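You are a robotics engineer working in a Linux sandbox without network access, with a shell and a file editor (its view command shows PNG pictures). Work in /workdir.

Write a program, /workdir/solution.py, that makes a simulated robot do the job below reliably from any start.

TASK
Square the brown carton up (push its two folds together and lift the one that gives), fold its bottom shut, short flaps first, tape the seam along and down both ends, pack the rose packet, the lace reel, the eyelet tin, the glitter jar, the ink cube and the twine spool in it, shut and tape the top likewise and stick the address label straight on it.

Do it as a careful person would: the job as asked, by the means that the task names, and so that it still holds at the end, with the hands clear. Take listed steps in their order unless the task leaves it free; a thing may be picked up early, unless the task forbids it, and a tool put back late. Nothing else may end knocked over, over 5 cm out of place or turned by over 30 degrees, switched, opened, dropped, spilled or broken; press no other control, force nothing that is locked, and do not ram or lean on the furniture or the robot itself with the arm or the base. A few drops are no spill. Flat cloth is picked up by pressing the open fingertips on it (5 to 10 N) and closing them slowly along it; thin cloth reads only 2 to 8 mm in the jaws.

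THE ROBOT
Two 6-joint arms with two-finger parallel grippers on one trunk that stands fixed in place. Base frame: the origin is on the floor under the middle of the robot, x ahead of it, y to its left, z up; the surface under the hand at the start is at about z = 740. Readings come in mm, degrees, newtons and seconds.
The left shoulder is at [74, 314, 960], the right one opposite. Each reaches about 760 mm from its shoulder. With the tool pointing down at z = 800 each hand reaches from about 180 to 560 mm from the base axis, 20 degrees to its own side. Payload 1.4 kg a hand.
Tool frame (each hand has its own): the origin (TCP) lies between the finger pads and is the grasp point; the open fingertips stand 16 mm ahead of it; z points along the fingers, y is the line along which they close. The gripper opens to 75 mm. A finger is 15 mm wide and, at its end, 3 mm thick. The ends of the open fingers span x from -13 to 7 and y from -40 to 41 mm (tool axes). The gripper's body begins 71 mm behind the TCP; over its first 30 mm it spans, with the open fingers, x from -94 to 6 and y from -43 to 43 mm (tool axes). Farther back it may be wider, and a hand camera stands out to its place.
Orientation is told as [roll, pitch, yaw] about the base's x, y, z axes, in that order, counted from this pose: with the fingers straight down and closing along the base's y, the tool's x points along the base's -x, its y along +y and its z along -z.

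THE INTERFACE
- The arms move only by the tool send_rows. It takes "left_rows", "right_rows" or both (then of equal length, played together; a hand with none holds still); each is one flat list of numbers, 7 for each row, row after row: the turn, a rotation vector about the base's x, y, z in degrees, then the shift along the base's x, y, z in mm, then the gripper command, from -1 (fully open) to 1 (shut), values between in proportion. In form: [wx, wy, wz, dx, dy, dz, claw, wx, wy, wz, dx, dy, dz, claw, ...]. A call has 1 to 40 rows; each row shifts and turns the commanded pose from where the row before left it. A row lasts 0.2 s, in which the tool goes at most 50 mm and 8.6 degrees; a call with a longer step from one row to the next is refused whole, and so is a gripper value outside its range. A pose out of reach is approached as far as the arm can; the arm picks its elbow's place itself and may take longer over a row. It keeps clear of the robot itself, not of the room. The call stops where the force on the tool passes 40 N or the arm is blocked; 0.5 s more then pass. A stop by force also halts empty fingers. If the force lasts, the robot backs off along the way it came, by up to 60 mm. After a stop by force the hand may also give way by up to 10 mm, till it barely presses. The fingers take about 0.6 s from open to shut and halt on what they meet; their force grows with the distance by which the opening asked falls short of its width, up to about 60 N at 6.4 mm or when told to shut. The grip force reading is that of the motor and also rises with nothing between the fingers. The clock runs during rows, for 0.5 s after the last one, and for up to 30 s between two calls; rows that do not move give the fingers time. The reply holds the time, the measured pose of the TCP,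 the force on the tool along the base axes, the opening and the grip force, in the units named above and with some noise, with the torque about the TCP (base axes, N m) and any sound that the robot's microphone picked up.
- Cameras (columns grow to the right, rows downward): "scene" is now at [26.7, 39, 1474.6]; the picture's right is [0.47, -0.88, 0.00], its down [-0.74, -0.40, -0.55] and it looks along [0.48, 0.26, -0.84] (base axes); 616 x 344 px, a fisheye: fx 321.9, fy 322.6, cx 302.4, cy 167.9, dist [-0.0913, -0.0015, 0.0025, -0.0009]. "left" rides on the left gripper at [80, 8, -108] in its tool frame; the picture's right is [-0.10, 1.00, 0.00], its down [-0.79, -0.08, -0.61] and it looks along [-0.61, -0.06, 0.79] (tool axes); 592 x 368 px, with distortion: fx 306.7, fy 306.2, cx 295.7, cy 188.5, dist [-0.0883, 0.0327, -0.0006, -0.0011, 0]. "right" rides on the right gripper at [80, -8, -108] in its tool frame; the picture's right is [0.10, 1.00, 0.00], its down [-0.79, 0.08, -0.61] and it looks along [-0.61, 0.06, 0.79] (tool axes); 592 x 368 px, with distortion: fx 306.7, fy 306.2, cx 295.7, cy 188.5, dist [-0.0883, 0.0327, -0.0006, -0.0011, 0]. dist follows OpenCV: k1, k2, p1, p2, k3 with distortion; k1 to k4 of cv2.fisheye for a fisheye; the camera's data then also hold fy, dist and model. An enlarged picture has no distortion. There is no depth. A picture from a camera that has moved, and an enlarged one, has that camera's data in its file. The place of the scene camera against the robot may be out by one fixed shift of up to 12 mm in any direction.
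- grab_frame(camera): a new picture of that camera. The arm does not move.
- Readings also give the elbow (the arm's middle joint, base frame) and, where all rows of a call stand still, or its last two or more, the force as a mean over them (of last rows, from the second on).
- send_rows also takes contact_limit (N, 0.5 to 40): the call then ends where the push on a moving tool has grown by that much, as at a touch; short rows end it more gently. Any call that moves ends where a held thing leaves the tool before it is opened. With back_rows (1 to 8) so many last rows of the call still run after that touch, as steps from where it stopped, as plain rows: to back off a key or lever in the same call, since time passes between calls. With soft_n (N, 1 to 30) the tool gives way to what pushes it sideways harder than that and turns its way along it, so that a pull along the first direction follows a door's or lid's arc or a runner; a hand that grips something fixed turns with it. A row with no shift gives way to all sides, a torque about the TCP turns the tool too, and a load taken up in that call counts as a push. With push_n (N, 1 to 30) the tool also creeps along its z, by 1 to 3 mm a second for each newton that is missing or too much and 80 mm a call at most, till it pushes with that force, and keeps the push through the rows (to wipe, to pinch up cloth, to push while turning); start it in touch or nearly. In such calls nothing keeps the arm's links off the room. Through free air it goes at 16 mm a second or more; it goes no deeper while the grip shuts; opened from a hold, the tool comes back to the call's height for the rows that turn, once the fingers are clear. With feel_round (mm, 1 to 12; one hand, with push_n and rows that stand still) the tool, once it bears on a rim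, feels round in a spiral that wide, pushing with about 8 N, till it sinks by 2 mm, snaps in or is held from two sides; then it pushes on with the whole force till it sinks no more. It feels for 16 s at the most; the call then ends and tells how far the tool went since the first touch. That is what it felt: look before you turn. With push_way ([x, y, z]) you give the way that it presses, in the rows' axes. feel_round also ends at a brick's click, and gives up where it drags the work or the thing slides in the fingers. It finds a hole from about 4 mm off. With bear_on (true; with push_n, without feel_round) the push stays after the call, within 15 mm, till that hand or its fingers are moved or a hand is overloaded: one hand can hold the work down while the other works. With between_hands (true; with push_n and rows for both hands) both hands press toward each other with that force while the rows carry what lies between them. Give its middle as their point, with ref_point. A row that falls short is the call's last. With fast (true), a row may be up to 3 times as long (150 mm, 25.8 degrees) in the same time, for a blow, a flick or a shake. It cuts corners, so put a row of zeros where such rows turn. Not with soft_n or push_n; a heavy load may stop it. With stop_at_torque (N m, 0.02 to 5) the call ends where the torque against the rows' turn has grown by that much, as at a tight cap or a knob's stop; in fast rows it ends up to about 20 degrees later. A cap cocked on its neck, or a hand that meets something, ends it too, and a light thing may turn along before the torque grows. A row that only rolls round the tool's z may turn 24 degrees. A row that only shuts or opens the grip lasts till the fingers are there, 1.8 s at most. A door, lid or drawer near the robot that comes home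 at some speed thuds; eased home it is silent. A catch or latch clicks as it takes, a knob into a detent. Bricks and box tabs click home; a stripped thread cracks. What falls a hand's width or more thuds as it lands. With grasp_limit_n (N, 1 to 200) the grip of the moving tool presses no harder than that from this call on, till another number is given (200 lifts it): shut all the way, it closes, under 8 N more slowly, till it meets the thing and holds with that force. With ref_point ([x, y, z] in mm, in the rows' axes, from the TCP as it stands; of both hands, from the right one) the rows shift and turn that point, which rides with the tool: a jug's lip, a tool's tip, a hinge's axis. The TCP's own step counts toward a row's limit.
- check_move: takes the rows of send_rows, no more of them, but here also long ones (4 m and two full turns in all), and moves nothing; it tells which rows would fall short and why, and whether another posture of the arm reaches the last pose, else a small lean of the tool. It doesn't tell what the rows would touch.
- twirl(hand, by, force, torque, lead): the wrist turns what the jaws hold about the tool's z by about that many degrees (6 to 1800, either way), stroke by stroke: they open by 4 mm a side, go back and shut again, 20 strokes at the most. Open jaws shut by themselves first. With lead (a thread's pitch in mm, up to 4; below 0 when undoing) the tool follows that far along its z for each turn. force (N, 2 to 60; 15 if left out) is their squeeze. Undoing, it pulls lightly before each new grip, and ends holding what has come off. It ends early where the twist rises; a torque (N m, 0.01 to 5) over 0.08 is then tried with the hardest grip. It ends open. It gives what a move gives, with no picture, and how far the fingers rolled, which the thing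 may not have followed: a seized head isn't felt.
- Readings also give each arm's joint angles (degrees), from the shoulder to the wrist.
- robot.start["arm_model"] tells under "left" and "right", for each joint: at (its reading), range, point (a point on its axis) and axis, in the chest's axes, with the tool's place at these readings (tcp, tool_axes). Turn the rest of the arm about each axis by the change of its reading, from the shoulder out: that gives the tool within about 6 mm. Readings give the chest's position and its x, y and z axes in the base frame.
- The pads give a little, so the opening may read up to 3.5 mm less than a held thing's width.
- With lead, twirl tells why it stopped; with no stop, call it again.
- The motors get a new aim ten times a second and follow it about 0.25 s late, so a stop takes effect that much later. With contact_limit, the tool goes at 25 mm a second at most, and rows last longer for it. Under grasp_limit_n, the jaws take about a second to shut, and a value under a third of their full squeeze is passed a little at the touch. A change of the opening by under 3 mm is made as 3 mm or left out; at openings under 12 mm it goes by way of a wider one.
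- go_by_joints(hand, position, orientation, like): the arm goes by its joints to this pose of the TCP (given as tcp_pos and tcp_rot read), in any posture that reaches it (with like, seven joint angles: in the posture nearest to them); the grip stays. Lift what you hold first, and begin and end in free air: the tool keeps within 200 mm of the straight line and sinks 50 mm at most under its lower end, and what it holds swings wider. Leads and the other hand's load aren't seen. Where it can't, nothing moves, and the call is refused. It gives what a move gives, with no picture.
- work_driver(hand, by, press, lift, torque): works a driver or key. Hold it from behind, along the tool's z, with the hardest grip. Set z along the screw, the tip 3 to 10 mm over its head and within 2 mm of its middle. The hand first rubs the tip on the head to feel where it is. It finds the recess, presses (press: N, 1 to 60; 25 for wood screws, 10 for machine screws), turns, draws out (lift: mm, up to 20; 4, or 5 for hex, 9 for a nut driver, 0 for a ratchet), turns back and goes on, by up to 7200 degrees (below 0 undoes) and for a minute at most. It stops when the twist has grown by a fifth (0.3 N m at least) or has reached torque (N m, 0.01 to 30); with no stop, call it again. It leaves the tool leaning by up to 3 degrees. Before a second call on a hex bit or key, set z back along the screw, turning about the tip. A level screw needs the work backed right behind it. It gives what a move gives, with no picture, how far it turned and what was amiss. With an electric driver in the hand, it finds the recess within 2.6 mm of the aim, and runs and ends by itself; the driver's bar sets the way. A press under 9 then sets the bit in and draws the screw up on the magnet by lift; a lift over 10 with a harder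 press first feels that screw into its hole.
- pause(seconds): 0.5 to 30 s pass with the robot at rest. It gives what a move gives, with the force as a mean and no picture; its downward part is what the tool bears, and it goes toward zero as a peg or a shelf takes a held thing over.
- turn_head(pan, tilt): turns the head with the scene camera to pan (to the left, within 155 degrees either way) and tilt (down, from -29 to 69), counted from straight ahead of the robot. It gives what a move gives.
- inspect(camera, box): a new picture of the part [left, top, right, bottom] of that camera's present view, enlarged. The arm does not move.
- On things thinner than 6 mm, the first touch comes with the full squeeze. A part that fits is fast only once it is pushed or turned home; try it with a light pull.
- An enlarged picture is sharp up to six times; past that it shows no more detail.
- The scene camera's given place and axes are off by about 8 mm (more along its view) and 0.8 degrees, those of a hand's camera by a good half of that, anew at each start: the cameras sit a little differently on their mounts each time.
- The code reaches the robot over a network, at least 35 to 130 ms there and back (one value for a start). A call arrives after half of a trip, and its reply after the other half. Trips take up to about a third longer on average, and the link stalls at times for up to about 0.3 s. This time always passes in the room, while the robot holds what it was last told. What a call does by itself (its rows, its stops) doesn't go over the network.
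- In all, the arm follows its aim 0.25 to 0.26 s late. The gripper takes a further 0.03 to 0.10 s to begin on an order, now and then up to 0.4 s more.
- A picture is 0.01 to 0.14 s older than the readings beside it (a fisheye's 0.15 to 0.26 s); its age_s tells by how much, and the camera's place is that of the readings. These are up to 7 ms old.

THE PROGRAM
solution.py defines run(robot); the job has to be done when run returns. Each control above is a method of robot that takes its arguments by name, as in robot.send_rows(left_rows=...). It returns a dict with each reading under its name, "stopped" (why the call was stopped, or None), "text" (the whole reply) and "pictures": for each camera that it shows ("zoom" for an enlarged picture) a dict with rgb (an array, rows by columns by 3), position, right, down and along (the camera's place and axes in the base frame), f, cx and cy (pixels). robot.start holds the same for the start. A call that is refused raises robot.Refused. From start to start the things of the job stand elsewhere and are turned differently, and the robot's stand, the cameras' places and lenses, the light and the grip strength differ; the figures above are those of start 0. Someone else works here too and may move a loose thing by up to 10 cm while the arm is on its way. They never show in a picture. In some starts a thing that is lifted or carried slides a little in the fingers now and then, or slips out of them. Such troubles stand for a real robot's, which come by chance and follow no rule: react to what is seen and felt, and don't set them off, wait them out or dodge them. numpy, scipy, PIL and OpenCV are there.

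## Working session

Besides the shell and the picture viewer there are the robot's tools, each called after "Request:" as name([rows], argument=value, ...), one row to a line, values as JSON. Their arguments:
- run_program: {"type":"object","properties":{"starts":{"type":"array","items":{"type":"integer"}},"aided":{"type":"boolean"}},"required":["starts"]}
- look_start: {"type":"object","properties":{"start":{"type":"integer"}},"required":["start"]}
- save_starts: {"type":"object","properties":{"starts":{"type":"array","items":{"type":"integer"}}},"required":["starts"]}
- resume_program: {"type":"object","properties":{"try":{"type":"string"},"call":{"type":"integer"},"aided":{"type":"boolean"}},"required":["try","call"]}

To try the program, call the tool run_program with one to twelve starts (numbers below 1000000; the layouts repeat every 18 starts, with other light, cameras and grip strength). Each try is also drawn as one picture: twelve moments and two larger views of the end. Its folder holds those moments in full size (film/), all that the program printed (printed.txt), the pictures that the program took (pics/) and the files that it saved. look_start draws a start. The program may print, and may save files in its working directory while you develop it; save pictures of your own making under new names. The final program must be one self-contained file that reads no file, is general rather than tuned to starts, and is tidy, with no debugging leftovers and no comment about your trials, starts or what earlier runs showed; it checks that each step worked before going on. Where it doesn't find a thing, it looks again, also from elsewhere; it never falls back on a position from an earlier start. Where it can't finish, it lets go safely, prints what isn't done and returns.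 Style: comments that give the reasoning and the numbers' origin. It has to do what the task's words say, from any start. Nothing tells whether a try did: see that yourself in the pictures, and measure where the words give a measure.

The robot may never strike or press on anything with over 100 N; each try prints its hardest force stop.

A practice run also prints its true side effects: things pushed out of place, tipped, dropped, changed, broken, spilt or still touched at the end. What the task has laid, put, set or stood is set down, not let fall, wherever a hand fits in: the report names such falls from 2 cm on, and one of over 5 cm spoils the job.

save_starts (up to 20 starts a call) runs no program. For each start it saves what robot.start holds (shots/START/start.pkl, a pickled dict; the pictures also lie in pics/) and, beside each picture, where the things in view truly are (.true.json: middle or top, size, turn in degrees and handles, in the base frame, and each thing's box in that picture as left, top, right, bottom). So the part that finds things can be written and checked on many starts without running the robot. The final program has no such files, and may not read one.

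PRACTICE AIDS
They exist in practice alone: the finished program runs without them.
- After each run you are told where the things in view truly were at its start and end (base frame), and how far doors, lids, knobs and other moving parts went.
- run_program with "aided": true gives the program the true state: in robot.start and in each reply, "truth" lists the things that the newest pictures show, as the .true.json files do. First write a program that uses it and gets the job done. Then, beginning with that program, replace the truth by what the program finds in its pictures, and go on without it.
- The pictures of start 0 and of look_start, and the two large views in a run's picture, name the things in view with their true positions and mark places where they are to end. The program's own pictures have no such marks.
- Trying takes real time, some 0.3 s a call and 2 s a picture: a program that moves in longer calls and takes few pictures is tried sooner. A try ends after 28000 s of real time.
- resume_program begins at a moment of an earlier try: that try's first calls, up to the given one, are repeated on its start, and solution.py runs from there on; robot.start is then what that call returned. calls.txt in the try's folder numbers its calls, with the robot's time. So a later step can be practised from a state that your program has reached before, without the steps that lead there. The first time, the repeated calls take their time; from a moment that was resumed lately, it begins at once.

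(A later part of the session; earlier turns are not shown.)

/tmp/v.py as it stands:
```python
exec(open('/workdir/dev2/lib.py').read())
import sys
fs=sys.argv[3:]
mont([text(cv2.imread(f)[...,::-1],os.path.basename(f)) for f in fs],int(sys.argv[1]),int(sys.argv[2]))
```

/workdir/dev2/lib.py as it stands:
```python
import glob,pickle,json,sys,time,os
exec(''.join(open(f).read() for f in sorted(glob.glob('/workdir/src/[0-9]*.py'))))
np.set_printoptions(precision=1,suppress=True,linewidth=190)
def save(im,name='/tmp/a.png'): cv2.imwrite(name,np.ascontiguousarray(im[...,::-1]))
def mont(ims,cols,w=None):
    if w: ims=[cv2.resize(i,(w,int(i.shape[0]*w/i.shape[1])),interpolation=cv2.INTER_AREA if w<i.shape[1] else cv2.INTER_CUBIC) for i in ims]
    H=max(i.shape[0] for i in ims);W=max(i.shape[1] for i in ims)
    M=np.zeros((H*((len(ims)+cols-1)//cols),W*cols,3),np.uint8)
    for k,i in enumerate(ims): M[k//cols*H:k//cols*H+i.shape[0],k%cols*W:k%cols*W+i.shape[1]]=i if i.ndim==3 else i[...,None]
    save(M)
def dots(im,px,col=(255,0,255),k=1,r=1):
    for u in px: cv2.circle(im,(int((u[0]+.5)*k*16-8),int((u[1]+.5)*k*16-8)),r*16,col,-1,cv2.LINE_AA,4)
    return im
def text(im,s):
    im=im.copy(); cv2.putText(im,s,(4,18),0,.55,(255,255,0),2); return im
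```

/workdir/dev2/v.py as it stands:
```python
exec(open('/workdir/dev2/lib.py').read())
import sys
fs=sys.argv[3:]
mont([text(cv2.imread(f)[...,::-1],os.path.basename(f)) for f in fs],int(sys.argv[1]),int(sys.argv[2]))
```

```bash
cd /workdir; sed -n 59,172p runs/094_start58/out.txt | cut -c1-200
```

```text
== square call 256 t500
  see 257 [401.6 -36.6] -90.6 corner 89.4 [0.4 0.5] [0.  3.3]  score 0.93 off 1 0
  @ seen 258 t500 [299.0, -41.0, 876.0] -92.0 90
 ok bring 258 t500
  see 259 [401.7 -36.6] -90.5 corner 89.4 [0.4 0.5] [0.  3.4]  score 0.92 off 0 0
  @ seen 260 t500 [299.0, -41.0, 876.0] -92.0 90
  @ shorts 265 t533 [299.0, -42.0, 876.0] -92.0 90 rbf=156.9 lbf=157.3 rw=89.3 lw=89.3 | l [ 2.4 -1.5  2.4] F[-1. -1.  0.] w0.0 | r [0.6 2.5 2.7] F[0. 2. 0.] w0.0
 ok fold_shorts 267 t537
  see 270 [401.7 -37.2] -90.5 corner 89.4 [92.  91.9] [-1.7  3.4]  score 0.93 off 1 0
  @ seen 271 t549 [299.0, -42.0, 876.0] -92.0 90
  see 281 [391.2 -43.9] -0.5 corner 88.0 [93.6 92. ] [0.3 0.8]  score 0.93 off 4 0
  @ seen 282 t579 [371.0, -139.0, 876.0] -2.0 90
 ok bring 282 t579
  look over 285 lag [-1.2  2.3  0. ] w 75.0 [435.0, -522.0, 769.0] [[342.0, -541.0, 769.0]] 1.0 0
  still tape gun True score 0.63 off 3 0
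  see 301 [391.1 -44. ] -0.5 corner 87.8 [95.5 92. ] [0.5 0.7]  score 0.66 off 0 0
  @ seen 302 t617 [371.0, -139.0, 876.0] -2.0 90
  @ longs 306 t636 [371.0, -138.0, 876.0] -2.0 90 bbf=90.4 fbf=90.4 rbf=95.4 lbf=95.7 rw=87.7 lw=87.7 | l [-0.6  3.  -0.9] F[3. 0. 7.] w0.0 | r [-1.9 -0.4 -1. ] F[ 0. -0.  6.] w0.0
  see 312 [392.4 -43. ] -0.6 corner 87.2 [96.2 92.1] [51.2 51.6]  score 0.76 off 2 0
  @ seen 313 t652 [371.0, -138.0, 876.0] -2.0 90
  @ longs 316 t663 [371.0, -137.0, 876.0] -2.0 90 bbf=90.3 rbf=95.4 lbf=95.7 fbf=51.4 rw=87.7 lw=87.7 | l [ 1.5  1.9 -0.8] F[ 0. -1.  5.] w0.0
  @ longs 319 t672 [371.0, -137.0, 876.0] -2.0 90 bbf=90.4 fbf=90.4 rbf=95.4 lbf=95.7 rw=87.7 lw=87.7 | l [ 1.6  1.9 -0.9] F[ 0. -0.  6.] w0.0 | r [-0.8  0.4 -0.9] F[-2. -0.  4.] w0.0
  @ astride 323 t682 [371.0, -137.0, 876.0] -2.0 90 fbf=90.4 lbf=95.7 lw=87.7 bbf=90.3 rbf=95.4 rw=87.7 | l [ 3.3 -3.3  2.9] F[ 1. -2.  9.] w75.0 | r [-0.9  0.3 -1.1] F[-0.  2.  7.] w0.0
  look over 327 lag [-0.1  3.7  0.3] w 74.8 [298.0, -359.0, 769.0] [[271.0, -450.0, 769.0]] 63.0 0
  still tape gun True score 0.74 off 2 0
   337  135.0  36.0 70 (0, 0)  -> u  128.2 v  1.1 z  35.1 e 71.1 [ 3.4 -0.6  0.5  0.1 -0.   0. ] L [ 2. -3.  3.]
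   338  160.0  10.0 73 (0, 0)  -> u  156.0 v -0.2 z   8.3 e 74.2 [ 5.4 -0.5  1.3  0.2 -0.   0.1] L [ 2. -3.  3.]
   339  152.0 -54.0 75 (0, 0)  -> u  150.6 v -1.3 z -52.4 e 76.1 [ 6.2  0.1  0.5  0.4 -0.   0.3] L [ 2. -3.  3.]
   340  136.0 -54.0 75 (-3, 0) -> u  134.9 v  1.5 z -53.6 e 76.6 [ 6.1 -0.6  0.3  0.1 -0.   0.3] L [ 3. -3.  3.]
   341  136.0 -54.0 75 (-9, 0) -> u  136.7 v  1.5 z -53.2 e 76.3 [ 6.1 -1.4 -0.1 -0.2  0.   0.5] L [ 3. -3.  3.] : rip
   342  136.0 -46.0 75 (-9, 0) -> u  136.9 v  0.7 z -44.6 e 76.1 [ 6.1 -1.7 -0.8 -0.2  0.   0.7] L [ 3. -3.  3.]
   343  136.0 -36.0 75 (-9, 0) -> u  136.8 v  0.7 z -35.8 e 76.4 [ 6.1 -2.1 -0.9 -0.2  0.   0.9] L [ 3. -3.  3.] : rip
   344  136.0 -26.0 75 (-9, 0) -> u  136.6 v  0.2 z -25.6 e 76.3 [ 6.1 -2.2 -1.1 -0.2  0.   1.1] L [ 3. -3.  3.]
   345  136.0 -14.0 75 (-9, 0) -> u  136.6 v -2.1 z -15.2 e 76.5 [ 6.1 -1.1 -0.5 -0.2  0.   1.3] L [ 3. -3.  3.] : rip
   346  136.0 -12.0 75 (-1, 0) -> u  134.4 v -1.0 z -13.0 e 76.5 [ 6.1 -0.6  0.  -0.   0.   0.8] L [ 3. -3.  3.]
   347  139.0  18.0 73 (0, 0)  -> u  137.3 v  0.2 z  17.8 e 74.2 [ 7.  -0.7  0.1  0.  -0.   0.4] L [ 2. -4.  3.]
   348  106.0  20.0 72 (0, 0)  -> u  106.3 v  1.1 z  18.6 e 73.1 [ 6.8 -1.3  0.8  0.  -0.   0.2] L [ 2. -4.  3.]
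   349  106.0  12.5 72 (0, -4) -> u  101.9 v -4.3 z   9.7 e 73.9 [ 8.9  0.9  0.8  0.5 -0.   0.5] L [ 2. -4.  3.] : rip
   350  104.0  12.5 72 (0, -9) -> u  103.4 v -1.2 z  10.5 e 74.0 [ 9.2  1.5  0.8  0.6 -0.   0.6] L [ 2. -4.  3.]
   351   90.0  12.5 72 (0, -9) -> u   98.8 v -0.3 z  10.9 e 72.5 [ 4.8  1.6  0.8  0.6 -0.   0.6] L [ 2. -4.  3.]
   352   76.0  12.5 72 (0, -9) -> u   81.0 v -1.5 z  10.4 e 72.3 [ 2.3  2.4  0.8  0.7 -0.   0.7] L [ 2. -4.  3.] : rip
   353   62.0  12.5 72 (0, -9) -> u   63.4 v -0.5 z  10.4 e 72.4 [ 1.6  2.7  0.8  0.8 -0.   0.8] L [ 2. -4.  3.] : rip
  @ half 354 t737 [371.0, -137.0, 876.0] -2.0 90 lbf=95.7 lw=87.8 fbf=90.4 bbf=90.4 rbf=95.4 | l [ 2.2 -3.9  2.9] F[ 1. -0. 13.] w75.0 | r [ 0.6  0.5 -3. ] F[ 4. -1.  3.] w21.8
   360   48.0  12.5 69 (0, -9) -> u   47.1 v -0.6 z  10.1 e 70.3 [ 2.   3.   0.8  0.8 -0.   0.8] L [ 2. -0.  1.] : rip
   361   33.8  12.5 67 (0, -9) -> u   32.2 v  0.6 z   9.8 e 67.9 [ 2.8  2.7  0.8  0.8 -0.   0.9] L [ 2. -0.  1.] : rip
   362   19.6  12.5 64 (0, -9) -> u   21.6 v  0.4 z  10.0 e 64.9 [ 1.8  2.5  0.8  0.7 -0.   1. ] L [ 2. -0.  1.]
   363    5.5  12.5 61 (0, -9) -> u    5.0 v  1.1 z   9.7 e 62.5 [ 2.   2.   0.8  0.7 -0.   0.9] L [ 2. -0.  2.] : rip
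   364   -8.7  12.5 58 (0, -9) -> u  -11.6 v  1.1 z   9.8 e 59.8 [ 3.5  1.4  0.8  0.5 -0.   1. ] L [ 2. -0.  2.] : rip
   365  -22.9  12.5 56 (0, -9) -> u  -24.8 v  0.9 z   9.6 e 57.1 [ 4.4  1.   0.8  0.4 -0.   0.9] L [ 2. -0.  2.] : rip
   366  -37.1  12.5 53 (0, -9) -> u  -35.9 v -0.2 z   9.5 e 54.5 [ 3.8  1.1  0.8  0.3 -0.   0.8] L [ 1. -0.  2.]
   367  -51.3  12.5 50 (0, -9) -> u  -52.2 v -0.4 z   9.6 e 51.9 [ 4.3  1.3  0.8  0.4 -0.   0.7] L [ 1. -0.  2.] : rip
   368  -65.5  12.5 48 (0, -9) -> u  -64.9 v -0.1 z   9.8 e 48.8 [ 4.   1.3  0.8  0.3 -0.   0.6] L [ 1. -0.  2.] : rip
   369  -79.6  12.5 45 (0, -9) -> u  -79.8 v  0.7 z   9.3 e 46.2 [ 4.1  0.9  0.8  0.4 -0.   0.5] L [ 1. -0.  2.]
   370  -93.8  12.5 42 (0, -9) -> u  -94.9 v  0.9 z   8.7 e 43.8 [ 4.6  0.5  0.8  0.4 -0.   0.4] L [ 1. -0.  2.] : rip
   371 -108.0  12.5 40 (0, -9) -> u -107.8 v -0.9 z   8.7 e 40.9 [ 4.5  0.9  0.8  0.6 -0.   0.3] L [ 1. -0.  2.] : rip
   372 -112.0  12.5 40 (0, -1) -> u -113.1 v -1.2 z   8.5 e 41.1 [ 5.1  1.5  0.8  0.8 -0.   0.2] L [ 1. -0.  2.]
   373 -140.0  14.0 40 (0, 0)  -> u -137.5 v  3.2 z  14.5 e 40.0 [ 3.8 -0.1  0.6  0.6 -0.  -0. ] L [ 1. -0.  2.]
   374 -146.0 -18.0 40 (0, 0)  -> u -144.4 v  1.1 z -16.4 e 39.9 [ 3.  -0.6 -0.2  0.6 -0.  -0.2] L [ 1. -0.  2.]
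   375 -136.0 -17.0 40 (3, 0)  -> u -137.0 v  2.9 z -14.6 e 40.4 [ 3.  -2.  -1.5  0.1 -0.   0. ] L [ 1. -0.  2.] : rip
PRINT At 778 s: the tape gun's roller does not find the carton where it should be.
 line 2241, in tape_shut  line 2315, in tape_seam  line 2282, in roll
  @ trouble 377 t778 [378.0, -135.0, 876.0] 0.0 90 bbf=90.4 lbf=95.6 fbf=90.4 lw=87.8 rbf=95.5 | l [1.1 0.1 1.6] F[ 3. -0. 15.] w0.0 | r [12.1 -2.5 14.4] F[-1.  2. -1.] w21.9
  see 390 [395.6 -39.9] 1.4 corner 87.9 [96.2 92.2] [86.9 91.2]  score 0.89 off 4 2
  @ seen 391 t814 [378.0, -135.0, 876.0] 0.0 90
  @ longs 394 t827 [378.0, -138.0, 876.0] 0.0 90 bbf=90.4 rbf=95.5 fbf=90.4 lbf=95.6 rw=87.8 lw=87.8 | l [ 3.7  4.7 -1.4] F[-1.  2. 10.] w0.0
  @ longs 397 t836 [378.0, -138.0, 876.0] 0.0 90 fbf=90.4 bbf=90.4 rbf=95.5 lbf=95.6 rw=87.8 lw=87.8 | l [ 3.6  4.5 -1.2] F[2. 3. 8.] w0.0 | r [-0.2 -4.1 -1.4] F[-0. -4. 10.] w0.0
  @ astride 401 t846 [378.0, -135.0, 876.0] 0.0 90 fbf=90.4 lbf=95.6 lw=87.8 bbf=90.4 rbf=95.5 rw=87.8 | l [0.9 0.9 2.3] F[ 1.  3. 12.] w75.0 | r [-0.1 -1.5 -1.3] F[ 0. -1.  8.] w0.0
  look over 405 lag [0.1 2.7 0. ] w 74.8 [299.0, -359.0, 769.0] [[271.0, -450.0, 769.0]] 63.0 0
  still tape gun True score 0.73 off 2 0
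   414  135.0  36.0 70 (0, 0)  -> u  129.7 v -0.2 z  36.7 e 71.0 [ 2.6  0.2 -0.4  0.2  0.  -0.1] L [1. 0. 3.] : rip : snap
   415  160.0  10.0 73 (0, 0)  -> u  153.0 v -2.1 z   5.9 e 75.1 [6.1 1.3 1.7 0.4 0.  0. ] L [1. 1. 3.]
   416  152.0 -54.0 75 (0, 0)  -> u  150.5 v -1.0 z -52.2 e 76.1 [6.9 1.8 0.8 0.5 0.  0.2] L [1. 1. 3.]
   417  136.0 -54.0 75 (-3, 0) -> u  135.8 v  2.2 z -53.0 e 76.3 [6.9 0.7 0.3 0.3 0.  0.2] L [2. 0. 3.]
   418  136.0 -54.0 75 (-12, 0)-> u  134.8 v  3.5 z -51.2 e 76.9 [ 6.9 -1.  -1.1 -0.1 -0.   0.6] L [ 2. -0.  3.] : rip
   419  136.0 -46.0 75 (-12, 0)-> u  135.2 v  2.4 z -45.0 e 77.1 [ 7.  -2.2 -1.6 -0.3 -0.   0.8] L [ 2. -1.  3.]
   420  136.0 -36.0 75 (-12, 0)-> u  135.0 v  0.4 z -36.1 e 77.2 [ 7.  -2.4 -1.5 -0.3 -0.   1. ] L [ 2. -1.  3.] : rip
   421  136.0 -26.0 75 (-12, 0)-> u  135.0 v -0.9 z -25.8 e 77.1 [ 7.  -2.  -1.6 -0.4 -0.   1.2] L [ 2. -1.  3.]
   422  136.0 -14.0 75 (-12, 0)-> u  135.1 v -0.5 z -13.0 e 77.0 [ 7.  -1.7 -2.1 -0.5 -0.   1.3] L [ 2. -1.  3.] : rip
   423  136.0 -12.0 75 (-1, 0) -> u  135.2 v -0.4 z -13.5 e 76.2 [ 6.9 -1.5 -1.4 -0.2 -0.   0.8] L [ 2. -0.  3.]
   424  139.0  18.0 73 (0, 0)  -> u  137.7 v -1.3 z  15.4 e 74.2 [ 7.6 -0.9 -0.1 -0.1 -0.   0.4] L [2. 0. 3.]
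   425  106.0  20.0 72 (0, 0)  -> u  105.1 v -0.1 z  21.1 e 73.2 [ 8.  -0.8 -0.6  0.   0.   0.2] L [2. 0. 3.]
   426  106.0  12.5 72 (0, -4) -> u  103.8 v -2.4 z   9.6 e 73.9 [ 9.1  0.4 -0.6  0.3  0.   0.5] L [2. 0. 3.] : rip
   427  104.0  12.5 72 (0, -12)-> u  106.0 v  0.1 z  12.2 e 73.5 [ 8.1  0.3 -0.6  0.3  0.   0.6] L [2. 0. 3.]
   428   90.0  12.5 72 (0, -12)-> u  101.4 v -0.3 z  12.4 e 71.7 [ 2.4  0.4 -0.6  0.3  0.   0.6] L [2. 0. 3.]
   429   76.0  12.5 72 (0, -12)-> u   86.0 v -3.6 z  12.3 e 71.1 [-2.6  2.  -0.6  0.6  0.   0.8] L [2. 0. 3.] : rip
   430   62.0  12.5 72 (0, -12)-> u   67.4 v -2.3 z  12.2 e 71.0 [-5.3  3.1 -0.6  0.8  0.   0.9] L [2. 0. 3.] : rip
  @ half 431 t901 [378.0, -137.0, 876.0] 0.0 90 lbf=95.6 lw=87.8 bbf=90.4 fbf=90.4 rbf=95.4 | l [1.9 0.2 2.7] F[-1.  2. 16.] w75.0 | r [ 4.9 -0.4 -0.4] F[ 5. -1.  6.] w21.8
   437   48.0  12.5 69 (0, -12)-> u   49.0 v -0.5 z  12.3 e 69.1 [-5.8  3.4 -0.6  0.8  0.   1.1] L [ 1. -0.  1.] : rip
   438   33.8  12.5 67 (0, -12)-> u   32.9 v -1.2 z  12.1 e 66.4 [-5.4  4.  -0.6  0.9  0.   1.1] L [ 1. -0.  1.] : rip
   439   19.6  12.5 64 (0, -12)-> u   16.3 v  1.4 z  12.0 e 64.3 [-3.7  3.3 -0.6  0.7  0.   1. ] L [ 1. -0.  1.]
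   440    5.5  12.5 61 (0, -12)-> u    3.7 v  0.3 z  12.3 e 61.7 [-2.8  3.2 -0.6  0.5  0.   1.1] L [ 1. -0.  1.] : rip
   441   -8.7  12.5 58 (0, -12)-> u  -10.6 v  0.4 z  11.7 e 59.3 [-1.9  3.  -0.6  0.5  0.   1.1] L [ 1. -0.  1.] : rip
   442  -22.9  12.5 56 (0, -12)-> u  -25.9 v  1.7 z  11.7 e 57.1 [-0.4  2.2 -0.6  0.4  0.   1. ] L [ 1. -0.  1.] : rip
   443  -37.1  12.5 53 (0, -12)-> u  -38.5 v  2.0 z  11.7 e 54.2 [ 0.4  1.2 -0.6  0.3  0.   0.9] L [ 1. -0.  1.]
   444  -51.3  12.5 50 (0, -12)-> u  -53.4 v  1.9 z  11.2 e 51.7 [ 1.5  0.3 -0.6  0.1  0.   0.8] L [ 1. -0.  1.] : rip
   445  -65.5  12.5 48 (0, -12)-> u  -68.6 v  0.1 z   9.3 e 49.4 [ 3.   0.3 -0.6  0.1  0.   0.8] L [ 1. -0.  1.] : rip
   446  -79.6  12.5 45 (0, -12)-> u  -80.6 v -0.8 z  10.2 e 46.5 [ 3.5  0.7 -0.6  0.1  0.   0.8] L [ 1. -0.  1.] : rip
   447  -93.8  12.5 42 (0, -12)-> u  -92.6 v  1.4 z  11.3 e 43.4 [ 2.9 -0.1 -0.6 -0.  -0.   0.8] L [ 1. -0.  1.]
   448 -108.0  12.5 40 (0, -12)-> u -106.3 v  1.3 z  12.8 e 40.3 [ 2.  -0.7 -0.6 -0.2 -0.   0.8] L [ 1. -0.  1.] : rip
   449 -112.0  12.5 40 (0, -1) -> u -116.0 v -2.8 z   8.0 e 41.3 [ 4.   0.7 -0.6  0.2  0.   0.4] L [ 1. -0.  1.]
   450 -140.0  14.0 40 (0, 0)  -> u -139.2 v -0.8 z  12.4 e 40.2 [3.6 1.1 0.2 0.6 0.  0.1] L [ 1. -0.  1.]
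   451 -146.0 -18.0 40 (0, 0)  -> u -144.4 v  1.4 z -15.8 e 40.1 [ 2.8  0.4 -0.9  0.6  0.  -0.1] L [ 1. -0.  1.]
   452 -136.0 -17.0 40 (3, 0)  -> u -137.4 v  4.6 z -15.8 e 40.6 [ 2.8 -1.9 -1.5  0.1  0.  -0.1] L [ 1. -0.  2.] : rip
PRINT At 943 s: the tape gun's roller does not find the carton where it should be.
 line 2241, in tape_shut  line 2315, in tape_seam  line 2282, in roll
  @ trouble 454 t943 [398.0, -130.0, 876.0] 6.0 90 bbf=90.4 lbf=95.6 fbf=90.4 lw=87.8 rbf=95.5 | l [-1.9  0.9  1.3] F[ 2. -1. 15.] w0.0 | r [23.  -7.6 16. ] F[-0. -1. -5.] w21.9
  File "solution.py", line 2732, in attempt
  File "solution.py", line 1285, in attempt
  File "solution.py", line 2241, in tape_shut
  File "solution.py", line 2315, in tape_seam
  File "solution.py", line 2282, in roll
<run_path>.Trouble: the tape gun's roller does not find the carton where it should be
  @ fail 467 t979 [398.0, -130.0, 876.0] 6.0 90
== fail call 467 t979
```

```bash
cd /workdir/runs/094_start58; python3 ../../dev2/v.py 2 800 m354_half.png m377_trouble.png m431_half.png m454_trouble.png
```

```text
(no output)
```

View /tmp/a.png

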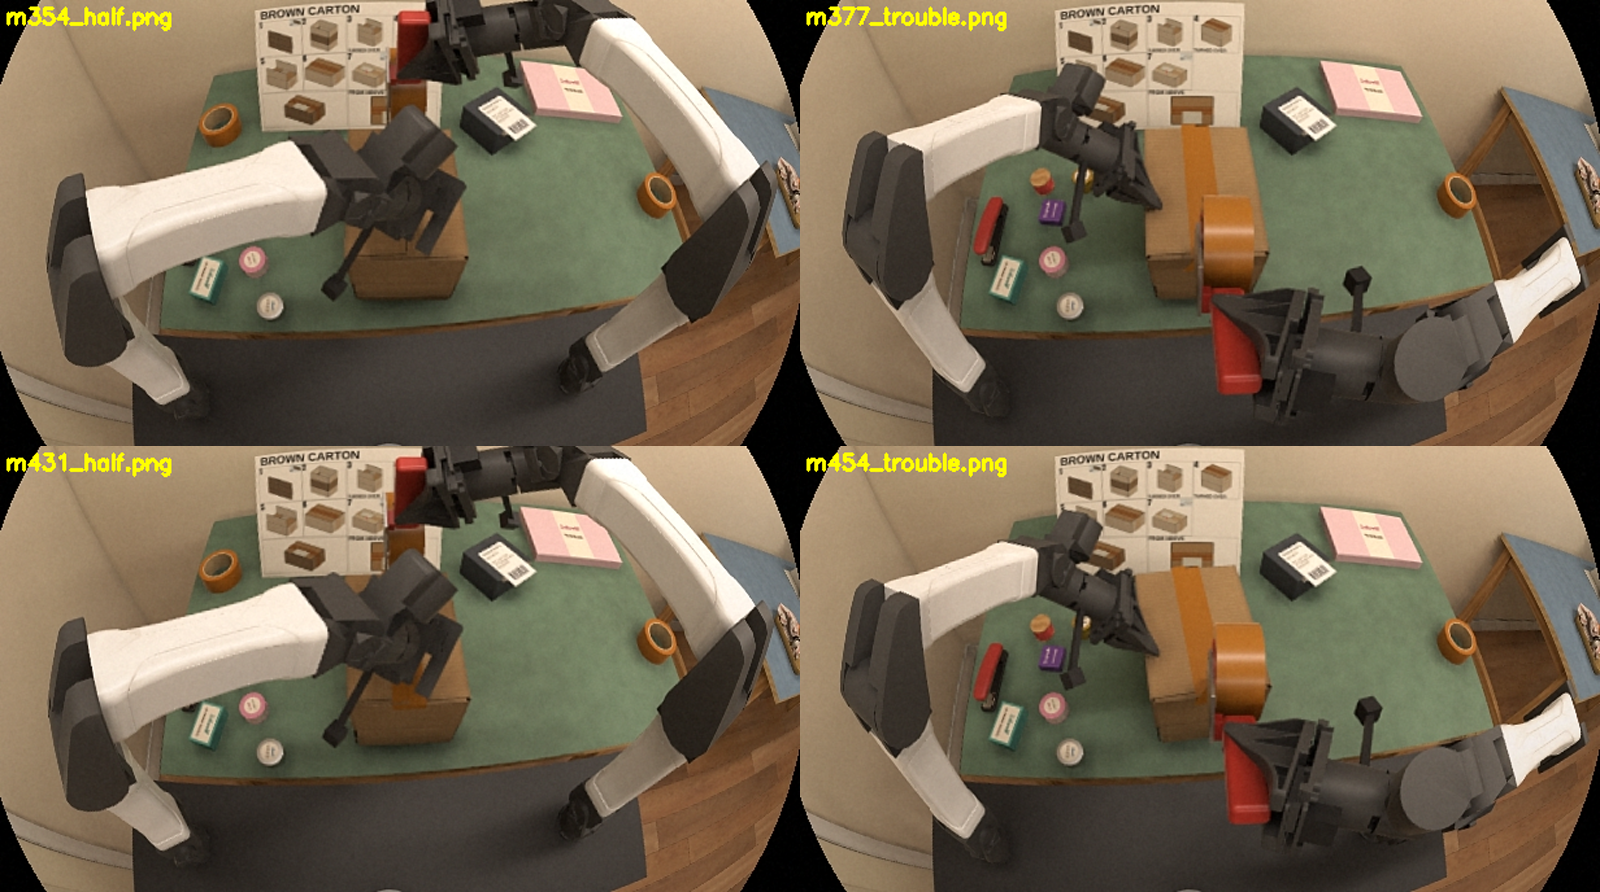

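```bash
cd /workdir; for r in 094_start47 089_start26 088_start14 089_start22 090_start29 090_start40; do echo $r; grep -A14 -- "-108.0" runs/$r/out.txt | cut -c1-130 | grep -v "^--"; done
```

```text
094_start47
   445 -108.0  12.5 40 (0, -9) -> u -107.2 v  0.4 z   9.0 e 41.0 [2.2 2.5 2.4 0.2 0.  0.5] L [ 0. -1.  1.] : rip
   446 -112.0  12.5 40 (0, -1) -> u -113.5 v -1.1 z   6.1 e 41.1 [3.  3.1 2.4 0.6 0.  0.3] L [ 1. -1.  1.]
   447 -140.0  14.0 40 (0, 0)  -> u -136.5 v -0.2 z  12.0 e 39.9 [1.2 3.2 3.4 0.8 0.  0.1] L [ 1. -1.  1.]
   448 -146.0 -18.0 40 (0, 0)  -> u -143.9 v -0.7 z -18.7 e 40.0 [ 0.2  3.5  3.8  0.9  0.  -0.1] L [ 1. -1.  1.]
   449 -136.0 -17.0 40 (3, 0)  -> u -137.2 v  1.6 z -17.7 e 40.3 [ 0.2  2.7  4.1  0.7  0.  -0.1] L [ 0. -1.  2.] : rip
   450 -136.0 -14.0 42 (9, 0)  -> u -135.0 v  0.3 z -14.5 e 41.8 [ 0.2  2.5  4.3  0.6  0.  -0. ] L [-0. -1.  2.]
   451 -136.0 -22.0 42 (9, 0)  -> u -134.7 v  2.4 z -17.3 e 41.8 [ 0.2  1.3  2.   0.3  0.  -0. ] L [ 0. -1.  1.]
   452 -136.0 -32.0 42 (9, 0)  -> u -134.1 v  5.7 z -25.6 e 41.8 [ 0.2 -1.6 -1.2 -0.4 -0.   0. ] L [ 0. -1.  1.] : rip
   453 -136.0 -42.0 42 (9, 0)  -> u -134.2 v  6.4 z -34.5 e 41.6 [ 0.2 -4.8 -5.  -1.1 -0.  -0. ] L [ 0. -1.  1.]
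   454 -136.0 -52.0 42 (9, 0)  -> u -133.9 v  5.0 z -47.1 e 41.5 [ 0.2 -7.3 -7.4 -1.7 -0.  -0.1] L [ 0. -1.  1.] : rip
  @ near 455 t918 [390.0, -66.0, 876.0] 0.0 90 bbf=90.4 lbf=95.1 fbf=90.4 lw=87.8 rbf=96.4 | l [ 0.2 -1.5  1.5] F[ 4.  0. 17.] w0.
   456 -136.0 -52.0 48 (5, 0)  -> u -134.1 v -9.2 z -60.8 e 47.6 [ 0.2 -2.7 -3.  -0.7 -0.  -0. ] L [ 0. -1.  1.]
   457 -136.0 -52.0 54 (5, 0)  -> u -136.9 v -7.8 z -60.1 e 54.1 [ 0.2  1.2  1.1  0.2  0.  -0.1] L [ 0. -1.  1.] : snap
   458 -136.0 -52.0 60 (5, 0)  -> u -140.3 v -3.4 z -57.9 e 60.5 [ 0.2  2.9  4.   0.6  0.  -0.2] L [ 0. -1.  1.]
   459 -150.0 -50.0 62 (0, 0)  -> u -151.3 v -1.4 z -52.1 e 62.7 [ 0.9  3.6  5.1  0.7  0.  -0.1] L [ 0. -1.  2.]
   801 -108.0  12.5 40 (0, -9) -> u -108.4 v -0.3 z   9.6 e 41.1 [ 3.4  3.8  4.7  0.2 -0.   0.8] L [1. 2. 2.] : rip
   802 -112.0  12.5 40 (0, -1) -> u -112.2 v -2.1 z   7.3 e 40.9 [ 3.6  4.9  4.7  0.7 -0.   0.6] L [1. 2. 2.]
   803 -140.0  14.0 40 (0, 0)  -> u -136.5 v  0.4 z  13.3 e 40.0 [ 1.8  4.7  5.   1.  -0.   0.2] L [1. 2. 2.]
   804 -146.0 -18.0 40 (0, 0)  -> u -143.5 v  0.5 z -16.7 e 39.9 [ 0.6  4.5  4.4  1.  -0.   0.2] L [1. 2. 2.]
   805 -136.0 -17.0 40 (3, 0)  -> u -136.0 v  1.6 z -16.6 e 39.8 [ 0.5  3.7  4.2  0.9 -0.   0.1] L [1. 2. 2.] : rip
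   806 -136.0 -14.0 42 (9, 0)  -> u -133.4 v -1.5 z -12.9 e 40.8 [ 0.6  4.5  3.6  1.2 -0.  -0.1] L [2. 3. 2.]
   807 -136.0 -22.0 42 (9, 0)  -> u -132.5 v  2.3 z -17.4 e 40.7 [ 0.5  3.3  1.3  1.1 -0.  -0.2] L [2. 3. 2.]
   808 -136.0 -32.0 42 (9, 0)  -> u -132.4 v  5.7 z -26.3 e 40.7 [ 0.4  0.5 -1.6  0.5 -0.  -0.2] L [2. 3. 2.] : rip
   809 -136.0 -42.0 42 (9, 0)  -> u -132.6 v  6.4 z -34.5 e 40.5 [ 0.3 -2.7 -5.3 -0.4  0.  -0.2] L [2. 3. 2.]
   810 -136.0 -52.0 42 (9, 0)  -> u -132.2 v  5.5 z -46.3 e 40.3 [ 0.2 -5.4 -8.1 -0.8  0.  -0.4] L [2. 3. 2.] : rip
  @ near 811 t1603 [407.0, -64.0, 793.0] 178.0 90 btf=90.4 rtf=95.1 bbf=90 ftf=90.4 rw=87.8 rbf=89.7 | l [2.3 3.3 1.6] F[ 3. -4. 1
   812 -136.0 -52.0 48 (5, 0)  -> u -131.5 v -1.9 z -55.6 e 46.4 [ 0.3 -4.5 -6.3 -0.7  0.  -0.4] L [2. 4. 1.] : snap, rip
   813 -136.0 -52.0 54 (5, 0)  -> u -134.1 v -1.9 z -55.9 e 52.6 [ 0.3 -3.6 -4.4 -0.3  0.  -0.6] L [2. 4. 2.] : snap, rip, snap, r
   814 -136.0 -52.0 60 (5, 0)  -> u -137.3 v -2.7 z -57.4 e 59.4 [ 0.4 -2.2 -1.7  0.1 -0.  -0.8] L [2. 4. 2.]
   815 -150.0 -50.0 62 (0, 0)  -> u -151.5 v -8.0 z -58.3 e 62.5 [ 1.2  1.8  2.4  0.5 -0.  -0.3] L [1. 4. 2.]
089_start26
  @ bent 233 t452 [415.0, -108.0, 747.0] -91.0 2 rw=123.3 lw=123.3 | l [ 0.6 -1.1 -1.8] F[ 2.  2. -1.] w0.0 | r [-0.5  2.9  0.7] F
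  @ alone 237 t459 [414.0, -111.0, 742.0] -92.0 0 rw=125.4 | l [ 1.9 -2.3 -1.3] F[-1. -1. -3.] w0.0 | r [-0.5 -1.7 -0.6] F[-1. -2.
  @ held 240 t474 [414.0, -108.0, 742.0] -92.0 0 rw=135 | l [ 2.3 -2.  -0.8] F[ 1. -1.  0.] w0.0 | r [ -1.5 -11.1   3.6] F[-0. -2.
  @ freed 243 t480 [414.0, -104.0, 742.0] -92.0 0 lw=94.2 | l [ 2.2 -1.9 -0.8] F[ 0.  0. -1.] w0.0 | r [-0.3  0.1 -0.7] F[ 0.  1. 
  see 247 [413.3 -98.9] -91.4 corner 94.1 [0.6 0.7] [1.9 0.2]  score 0.93 off 14 1
  @ seen 248 t489
  @ pinched 254 t506 [414.0, -104.0, 742.0] -92.0 0 bbf=-12.8 rw=93.4 lw=93.4 | l [ 1.5 -2.5 13.9] F[-0.  1.  2.] w3.3
  see 260 [398.7 -34.8] -90.7 corner 89.2 [0.6 0.6] [0. 3.]  score 0.92 off 11 1
  @ seen 261 t524 [311.0, -36.0, 876.0] -91.0 90
 ok erect 261 t524
== square call 261 t524
  see 262 [398.7 -34.9] -90.7 corner 89.2 [0.6 0.6] [0.  3.5]  score 0.92 off 0 0
  @ seen 263 t524 [311.0, -36.0, 876.0] -91.0 90
 ok bring 263 t524
  see 264 [398.9 -34.8] -90.6 corner 89.2 [0.6 0.6] [0.  3.6]  score 0.92 off 0 0
  @ seen 265 t524 [311.0, -36.0, 876.0] -91.0 90
  @ shorts 270 t556 [311.0, -36.0, 876.0] -91.0 90 rbf=158.1 lbf=159.2 lw=89.1 rw=89.1 | l [ 0.7 -0.8 -0.6] F[-1. -2.  0.] w0.0 | 
   379 -108.0  12.5 40 (0, -9) -> u -107.1 v  0.2 z   8.0 e 41.0 [3.3 1.6 1.3 0.4 0.  0.4] L [-0. -2.  3.] : rip
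   380 -112.0  12.5 40 (0, -1) -> u -112.4 v -1.4 z   7.6 e 40.8 [3.6 2.3 1.3 0.8 0.  0.2] L [-0. -1.  3.]
   381 -140.0  14.0 40 (0, 0)  -> u -137.6 v -0.5 z  11.2 e 40.2 [ 2.4  2.6  2.7  1.   0.  -0. ] L [-0. -1.  3.]
   382 -146.0 -18.0 40 (0, 0)  -> u -145.4 v -0.5 z -17.5 e 40.1 [ 2.1  2.8  2.5  1.2  0.  -0.2] L [-0. -2.  3.]
   383 -136.0 -17.0 40 (3, 0)  -> u -138.0 v  1.5 z -18.9 e 40.7 [ 2.1  2.1  3.4  1.   0.  -0.2] L [-0. -1.  3.] : rip
   384 -136.0 -14.0 42 (9, 0)  -> u -134.9 v -1.7 z -12.6 e 42.0 [2.1 2.9 2.7 0.9 0.  0.2] L [-0. -2.  2.]
   385 -136.0 -22.0 42 (9, 0)  -> u -134.5 v  1.3 z -16.9 e 42.1 [2.1 2.3 0.2 0.4 0.  0.5] L [-1. -2.  2.]
   386 -136.0 -32.0 42 (9, 0)  -> u -134.3 v  4.2 z -24.9 e 42.0 [ 2.1  0.2 -3.3 -0.3 -0.   0.7] L [-1. -2.  2.] : rip
   387 -136.0 -42.0 42 (9, 0)  -> u -134.4 v  5.6 z -36.5 e 41.6 [ 2.1 -2.6 -6.1 -0.8 -0.   0.5] L [-1. -2.  2.]
   388 -136.0 -52.0 42 (9, 0)  -> u -134.2 v  4.9 z -46.8 e 41.5 [ 2.1 -5.1 -8.6 -1.2 -0.   0.2] L [-0. -2.  2.] : rip
  @ near 389 t809 [396.0, -136.0, 876.0] 0.0 90 bbf=90.4 lbf=96.7 fbf=90.4 lw=87.8 rbf=96.1 | l [-0.5 -1.6  1.7] F[ 4.  2. 17.] w0
   390 -136.0 -52.0 48 (5, 0)  -> u -134.0 v -0.6 z -54.9 e 47.4 [ 2.1 -4.7 -7.2 -0.8 -0.   0.1] L [-0. -2.  3.]
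   391 -136.0 -52.0 54 (5, 0)  -> u -136.8 v -0.8 z -55.2 e 53.8 [ 2.1 -4.4 -5.6 -0.5 -0.  -0.2] L [-0. -2.  3.] : snap
   392 -136.0 -52.0 60 (5, 0)  -> u -139.2 v -1.5 z -56.1 e 60.3 [ 2.1 -3.6 -3.6 -0.3 -0.  -0.4] L [-0. -2.  3.]
   393 -150.0 -50.0 62 (0, 0)  -> u -155.0 v -8.4 z -58.8 e 63.1 [ 4.6  0.6  0.9  0.4  0.  -0.3] L [ 1. -2.  3.]
   891 -108.0  12.5 40 (0, -9) -> u -107.0 v -0.2 z  10.9 e 41.1 [ 2.8  1.6  2.   0.5 -0.   0.5] L [-0. -1.  3.] : rip
   892 -112.0  12.5 40 (0, -1) -> u -113.2 v -2.5 z   8.3 e 40.9 [ 3.5  2.8  2.   1.1 -0.1  0.3] L [-0. -1.  3.]
   893 -140.0  14.0 40 (0, 0)  -> u -137.3 v  0.6 z  13.8 e 40.2 [ 2.1  2.5  2.1  1.2 -0.1  0. ] L [-0. -1.  3.]
   894 -146.0 -18.0 40 (0, 0)  -> u -143.8 v  1.0 z -17.7 e 40.0 [ 1.   2.1  1.9  1.3 -0.1 -0.2] L [-0. -1.  3.]
   895 -136.0 -17.0 40 (3, 0)  -> u -135.4 v -0.6 z -15.6 e 39.7 [ 1.   2.4  1.2  1.3 -0.1 -0.3] L [ 1. -2.  3.] : rip
   896 -136.0 -14.0 42 (9, 0)  -> u -134.5 v -1.5 z -13.0 e 41.2 [ 1.   3.2  0.8  1.5 -0.1 -0.4] L [-1. -1.  2.]
   897 -136.0 -22.0 42 (9, 0)  -> u -134.9 v  2.9 z -18.7 e 41.3 [ 1.   1.7 -0.9  1.3 -0.1 -0.5] L [-1. -1.  2.]
   898 -136.0 -32.0 42 (9, 0)  -> u -134.8 v  6.3 z -26.5 e 41.3 [ 0.8 -1.4 -3.6  0.7 -0.  -0.6] L [-1. -1.  2.] : rip
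   899 -136.0 -42.0 42 (9, 0)  -> u -134.4 v  6.9 z -35.7 e 41.1 [ 0.6 -4.9 -6.8 -0.   0.  -0.8] L [-1. -1.  2.]
   900 -136.0 -52.0 42 (9, 0)  -> u -134.7 v  6.1 z -47.5 e 41.0 [ 0.4 -7.9 -9.1 -0.5  0.  -0.9] L [-1. -1.  2.] : rip
  @ near 901 t1805 [403.0, -64.0, 792.0] 176.0 90 btf=90.6 rtf=97.9 ftf=90.5 bbf=90 rw=89.4 | l [-0.6 -1.4  1.6] F[ 3.  2. 22.] w0
   902 -136.0 -52.0 48 (5, 0)  -> u -134.6 v -9.8 z -60.5 e 47.3 [ 0.7 -3.  -4.8  0.3 -0.  -0.7] L [ 1. -2.  3.] : snap, rip
   903 -136.0 -52.0 54 (5, 0)  -> u -136.9 v -7.9 z -61.1 e 53.8 [ 0.9  0.9 -0.3  1.  -0.1 -0.8] L [ 1. -2.  3.] : snap
   904 -136.0 -52.0 60 (5, 0)  -> u -139.5 v -4.0 z -56.3 e 60.2 [ 1.   2.9  1.9  1.3 -0.1 -0.9] L [ 1. -2.  3.]
   905 -150.0 -50.0 62 (0, 0)  -> u -153.1 v -0.8 z -51.5 e 62.7 [ 2.6  3.2  2.7  1.1 -0.1 -0.5] L [-0. -1.  3.]
088_start14
  @ alone 236 t448 [468.0, -108.0, 742.0] -93.0 0 rw=125.5 | l [ 1.2 -1.4  0.7] F[7. 0. 1.] w0.0 | r [-1.6  0.6 -3.3] F[-3. -1.  2
  @ held 239 t462 [468.0, -99.0, 742.0] -93.0 0 rw=135 | l [ 0.8 -1.3  0.5] F[2. 0. 0.] w0.0 | r [-3.4 -5.   0.4] F[-2. -4.  8.] w
  @ freed 242 t469 [468.0, -96.0, 742.0] -93.0 0 lw=94.1 | l [ 0.8 -1.3  0.6] F[ 0. -0. -0.] w0.0 | r [-1.4  2.4 -1.7] F[ 1.  0. -
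  see 246 [463.1 -91.8] -92.3 corner 94.0 [1.3 0.7] [1.9 0. ]  score 0.97 off 21 1
  @ seen 247 t478 [468.0, -96.0, 742.0] -93.0 0
  @ pinched 253 t495 [468.0, -96.0, 742.0] -93.0 0 bbf=-12.3 rw=93.6 lw=93.6 | l [ 2.3 -3.6 14. ] F[0. 0. 1.] w3.3
  see 259 [397.5 -37.4] -90.6 corner 90.3 [1.2 0.7] [-0.1  3.2]  score 0.99 off 8 1
  @ seen 260 t513 [314.0, -38.0, 876.0] -91.0 90
 ok erect 260 t513
== square call 260 t513
  see 261 [397.5 -37.4] -90.6 corner 90.3 [1.2 0.6] [-0.1  3.2]  score 0.98 off 0 0
  @ seen 262 t513 [314.0, -38.0, 876.0] -91.0 90
 ok bring 262 t513
  see 263 [397.5 -37.5] -90.6 corner 90.3 [1.2 0.6] [-0.1  3.2]  score 0.98 off 0 0
  @ seen 264 t513 [314.0, -38.0, 876.0] -91.0 90
   376 -108.0  12.5 40 (0, -9) -> u -107.9 v -0.5 z   7.6 e 41.2 [ 3.4  0.9  1.8  0.2 -0.   0.4] L [ 1. -1.  2.] : rip
   377 -112.0  12.5 40 (0, -1) -> u -111.9 v -2.1 z   6.5 e 40.7 [ 3.3  1.9  1.8  0.6 -0.   0.1] L [ 1. -1.  2.]
   378 -140.0  14.0 40 (0, 0)  -> u -135.9 v -0.1 z  12.9 e 39.6 [ 1.2  2.   2.4  0.7 -0.  -0.1] L [ 1. -1.  2.]
   379 -146.0 -18.0 40 (0, 0)  -> u -143.7 v -0.2 z -17.4 e 39.5 [ 0.1  2.1  2.1  0.8 -0.  -0.2] L [ 1. -1.  2.]
   380 -136.0 -17.0 40 (3, 0)  -> u -135.8 v  0.1 z -16.9 e 39.8 [ 0.1  2.   2.   0.8 -0.  -0.2] L [ 0. -1.  2.] : rip
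   381 -136.0 -14.0 42 (9, 0)  -> u -131.9 v -2.8 z -12.8 e 41.0 [ 0.1  3.4  1.4  1.  -0.   0.1] L [ 0. -2.  2.]
   382 -136.0 -22.0 42 (9, 0)  -> u -131.3 v  0.8 z -17.6 e 40.8 [ 0.1  3.  -0.8  0.8 -0.   0.2] L [ 0. -1.  2.]
   383 -136.0 -32.0 42 (9, 0)  -> u -131.3 v  4.3 z -26.0 e 40.7 [ 0.1  0.9 -3.8  0.3 -0.   0.1] L [ 0. -1.  2.] : rip
   384 -136.0 -42.0 42 (9, 0)  -> u -131.4 v  4.4 z -37.0 e 40.7 [ 0.1 -1.3 -6.3 -0.2  0.   0. ] L [ 0. -1.  2.]
   385 -136.0 -52.0 42 (9, 0)  -> u -131.1 v  3.1 z -47.9 e 40.4 [ 0.1 -2.8 -8.3 -0.5  0.  -0.1] L [ 0. -1.  2.] : rip
  @ near 386 t798 [398.0, -132.0, 876.0] 1.0 90 bbf=90.4 lbf=95.8 fbf=90.3 lw=87.8 rbf=96.1 | l [ 0.2 -1.4  2.1] F[ 2.  0. 16.] w0
   387 -136.0 -52.0 48 (5, 0)  -> u -130.6 v -0.7 z -54.2 e 46.3 [ 0.1 -2.5 -7.2 -0.4  0.   0. ] L [-0. -1.  2.]
   388 -136.0 -52.0 54 (5, 0)  -> u -133.2 v -1.5 z -56.0 e 52.9 [ 0.1 -1.7 -5.2 -0.2  0.  -0.1] L [-0. -1.  2.] : snap
   389 -136.0 -52.0 60 (5, 0)  -> u -136.8 v -2.3 z -57.9 e 59.5 [ 0.1 -0.6 -2.3  0.1 -0.  -0.4] L [-0. -1.  2.]
   390 -150.0 -50.0 62 (0, 0)  -> u -154.0 v -5.3 z -57.7 e 62.6 [ 2.1  2.1  1.6  0.6 -0.  -0.2] L [ 1. -1.  2.]
   783 -108.0  12.5 40 (0, -9) -> u -109.6 v -0.3 z  15.0 e 40.4 [-0.5  2.8  4.1 -0.2  0.   0.6] L [2. 2. 2.] : rip
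   784 -112.0  12.5 40 (0, -1) -> u -112.9 v -2.9 z  12.5 e 40.2 [-0.   4.2  4.1  0.3 -0.   0.4] L [1. 2. 2.]
   785 -140.0  14.0 40 (0, 0)  -> u -139.6 v -2.4 z  13.4 e 39.8 [-0.2  5.4  4.4  0.7 -0.   0.2] L [1. 2. 2.]
   786 -146.0 -18.0 40 (0, 0)  -> u -146.9 v -1.4 z -18.3 e 40.1 [ 0.3  6.2  4.6  0.9 -0.   0.1] L [1. 2. 2.]
   787 -136.0 -17.0 40 (3, 0)  -> u -139.6 v  1.2 z -18.6 e 40.2 [ 0.3  5.6  5.4  1.  -0.  -0.2] L [2. 2. 2.] : rip
   788 -136.0 -14.0 42 (9, 0)  -> u -137.5 v -0.9 z -14.5 e 41.6 [ 0.3  6.   5.6  1.3 -0.  -0.5] L [1. 3. 3.]
   789 -136.0 -22.0 42 (9, 0)  -> u -137.4 v  2.4 z -18.9 e 41.5 [ 0.3  4.8  4.1  1.3 -0.  -0.7] L [1. 3. 2.] : rip
   790 -136.0 -32.0 42 (9, 0)  -> u -137.4 v  5.6 z -27.2 e 41.5 [ 0.2  2.   1.6  0.8 -0.  -0.9] L [1. 3. 2.]
   791 -136.0 -42.0 42 (9, 0)  -> u -137.6 v  6.9 z -34.5 e 41.2 [ 0.1 -1.4 -2.1  0.1 -0.  -1. ] L [1. 3. 2.]
   792 -136.0 -52.0 42 (9, 0)  -> u -137.2 v  5.7 z -46.7 e 41.0 [ 0.1 -4.3 -4.7 -0.4  0.  -1.2] L [1. 3. 2.] : rip
  @ near 793 t1597 [411.0, -56.0, 793.0] 178.0 90 btf=90.4 rtf=95.4 bbf=90 rw=87.7 ftf=90.4 | l [0.7 3.1 2.5] F[ 3. -4. 16.] w0.0 
   794 -136.0 -52.0 48 (5, 0)  -> u -135.7 v -1.0 z -53.3 e 47.2 [ 0.1 -3.8 -4.1 -0.4  0.  -1. ] L [1. 3. 2.] : snap, rip
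   795 -136.0 -52.0 54 (5, 0)  -> u -137.4 v -1.2 z -54.1 e 53.1 [ 0.1 -3.2 -3.1 -0.2  0.  -1.2] L [1. 3. 2.] : snap
   796 -136.0 -52.0 60 (5, 0)  -> u -139.8 v  2.0 z -51.7 e 59.5 [ 0.1 -4.2 -3.2 -0.5  0.  -1.4] L [1. 3. 2.]
   797 -150.0 -50.0 62 (0, 0)  -> u -154.8 v -12.0 z -59.0 e 62.5 [ 2.6  1.7  1.3  0.3 -0.  -0.7] L [0. 3. 2.]
089_start22
090_start29
090_start40
```

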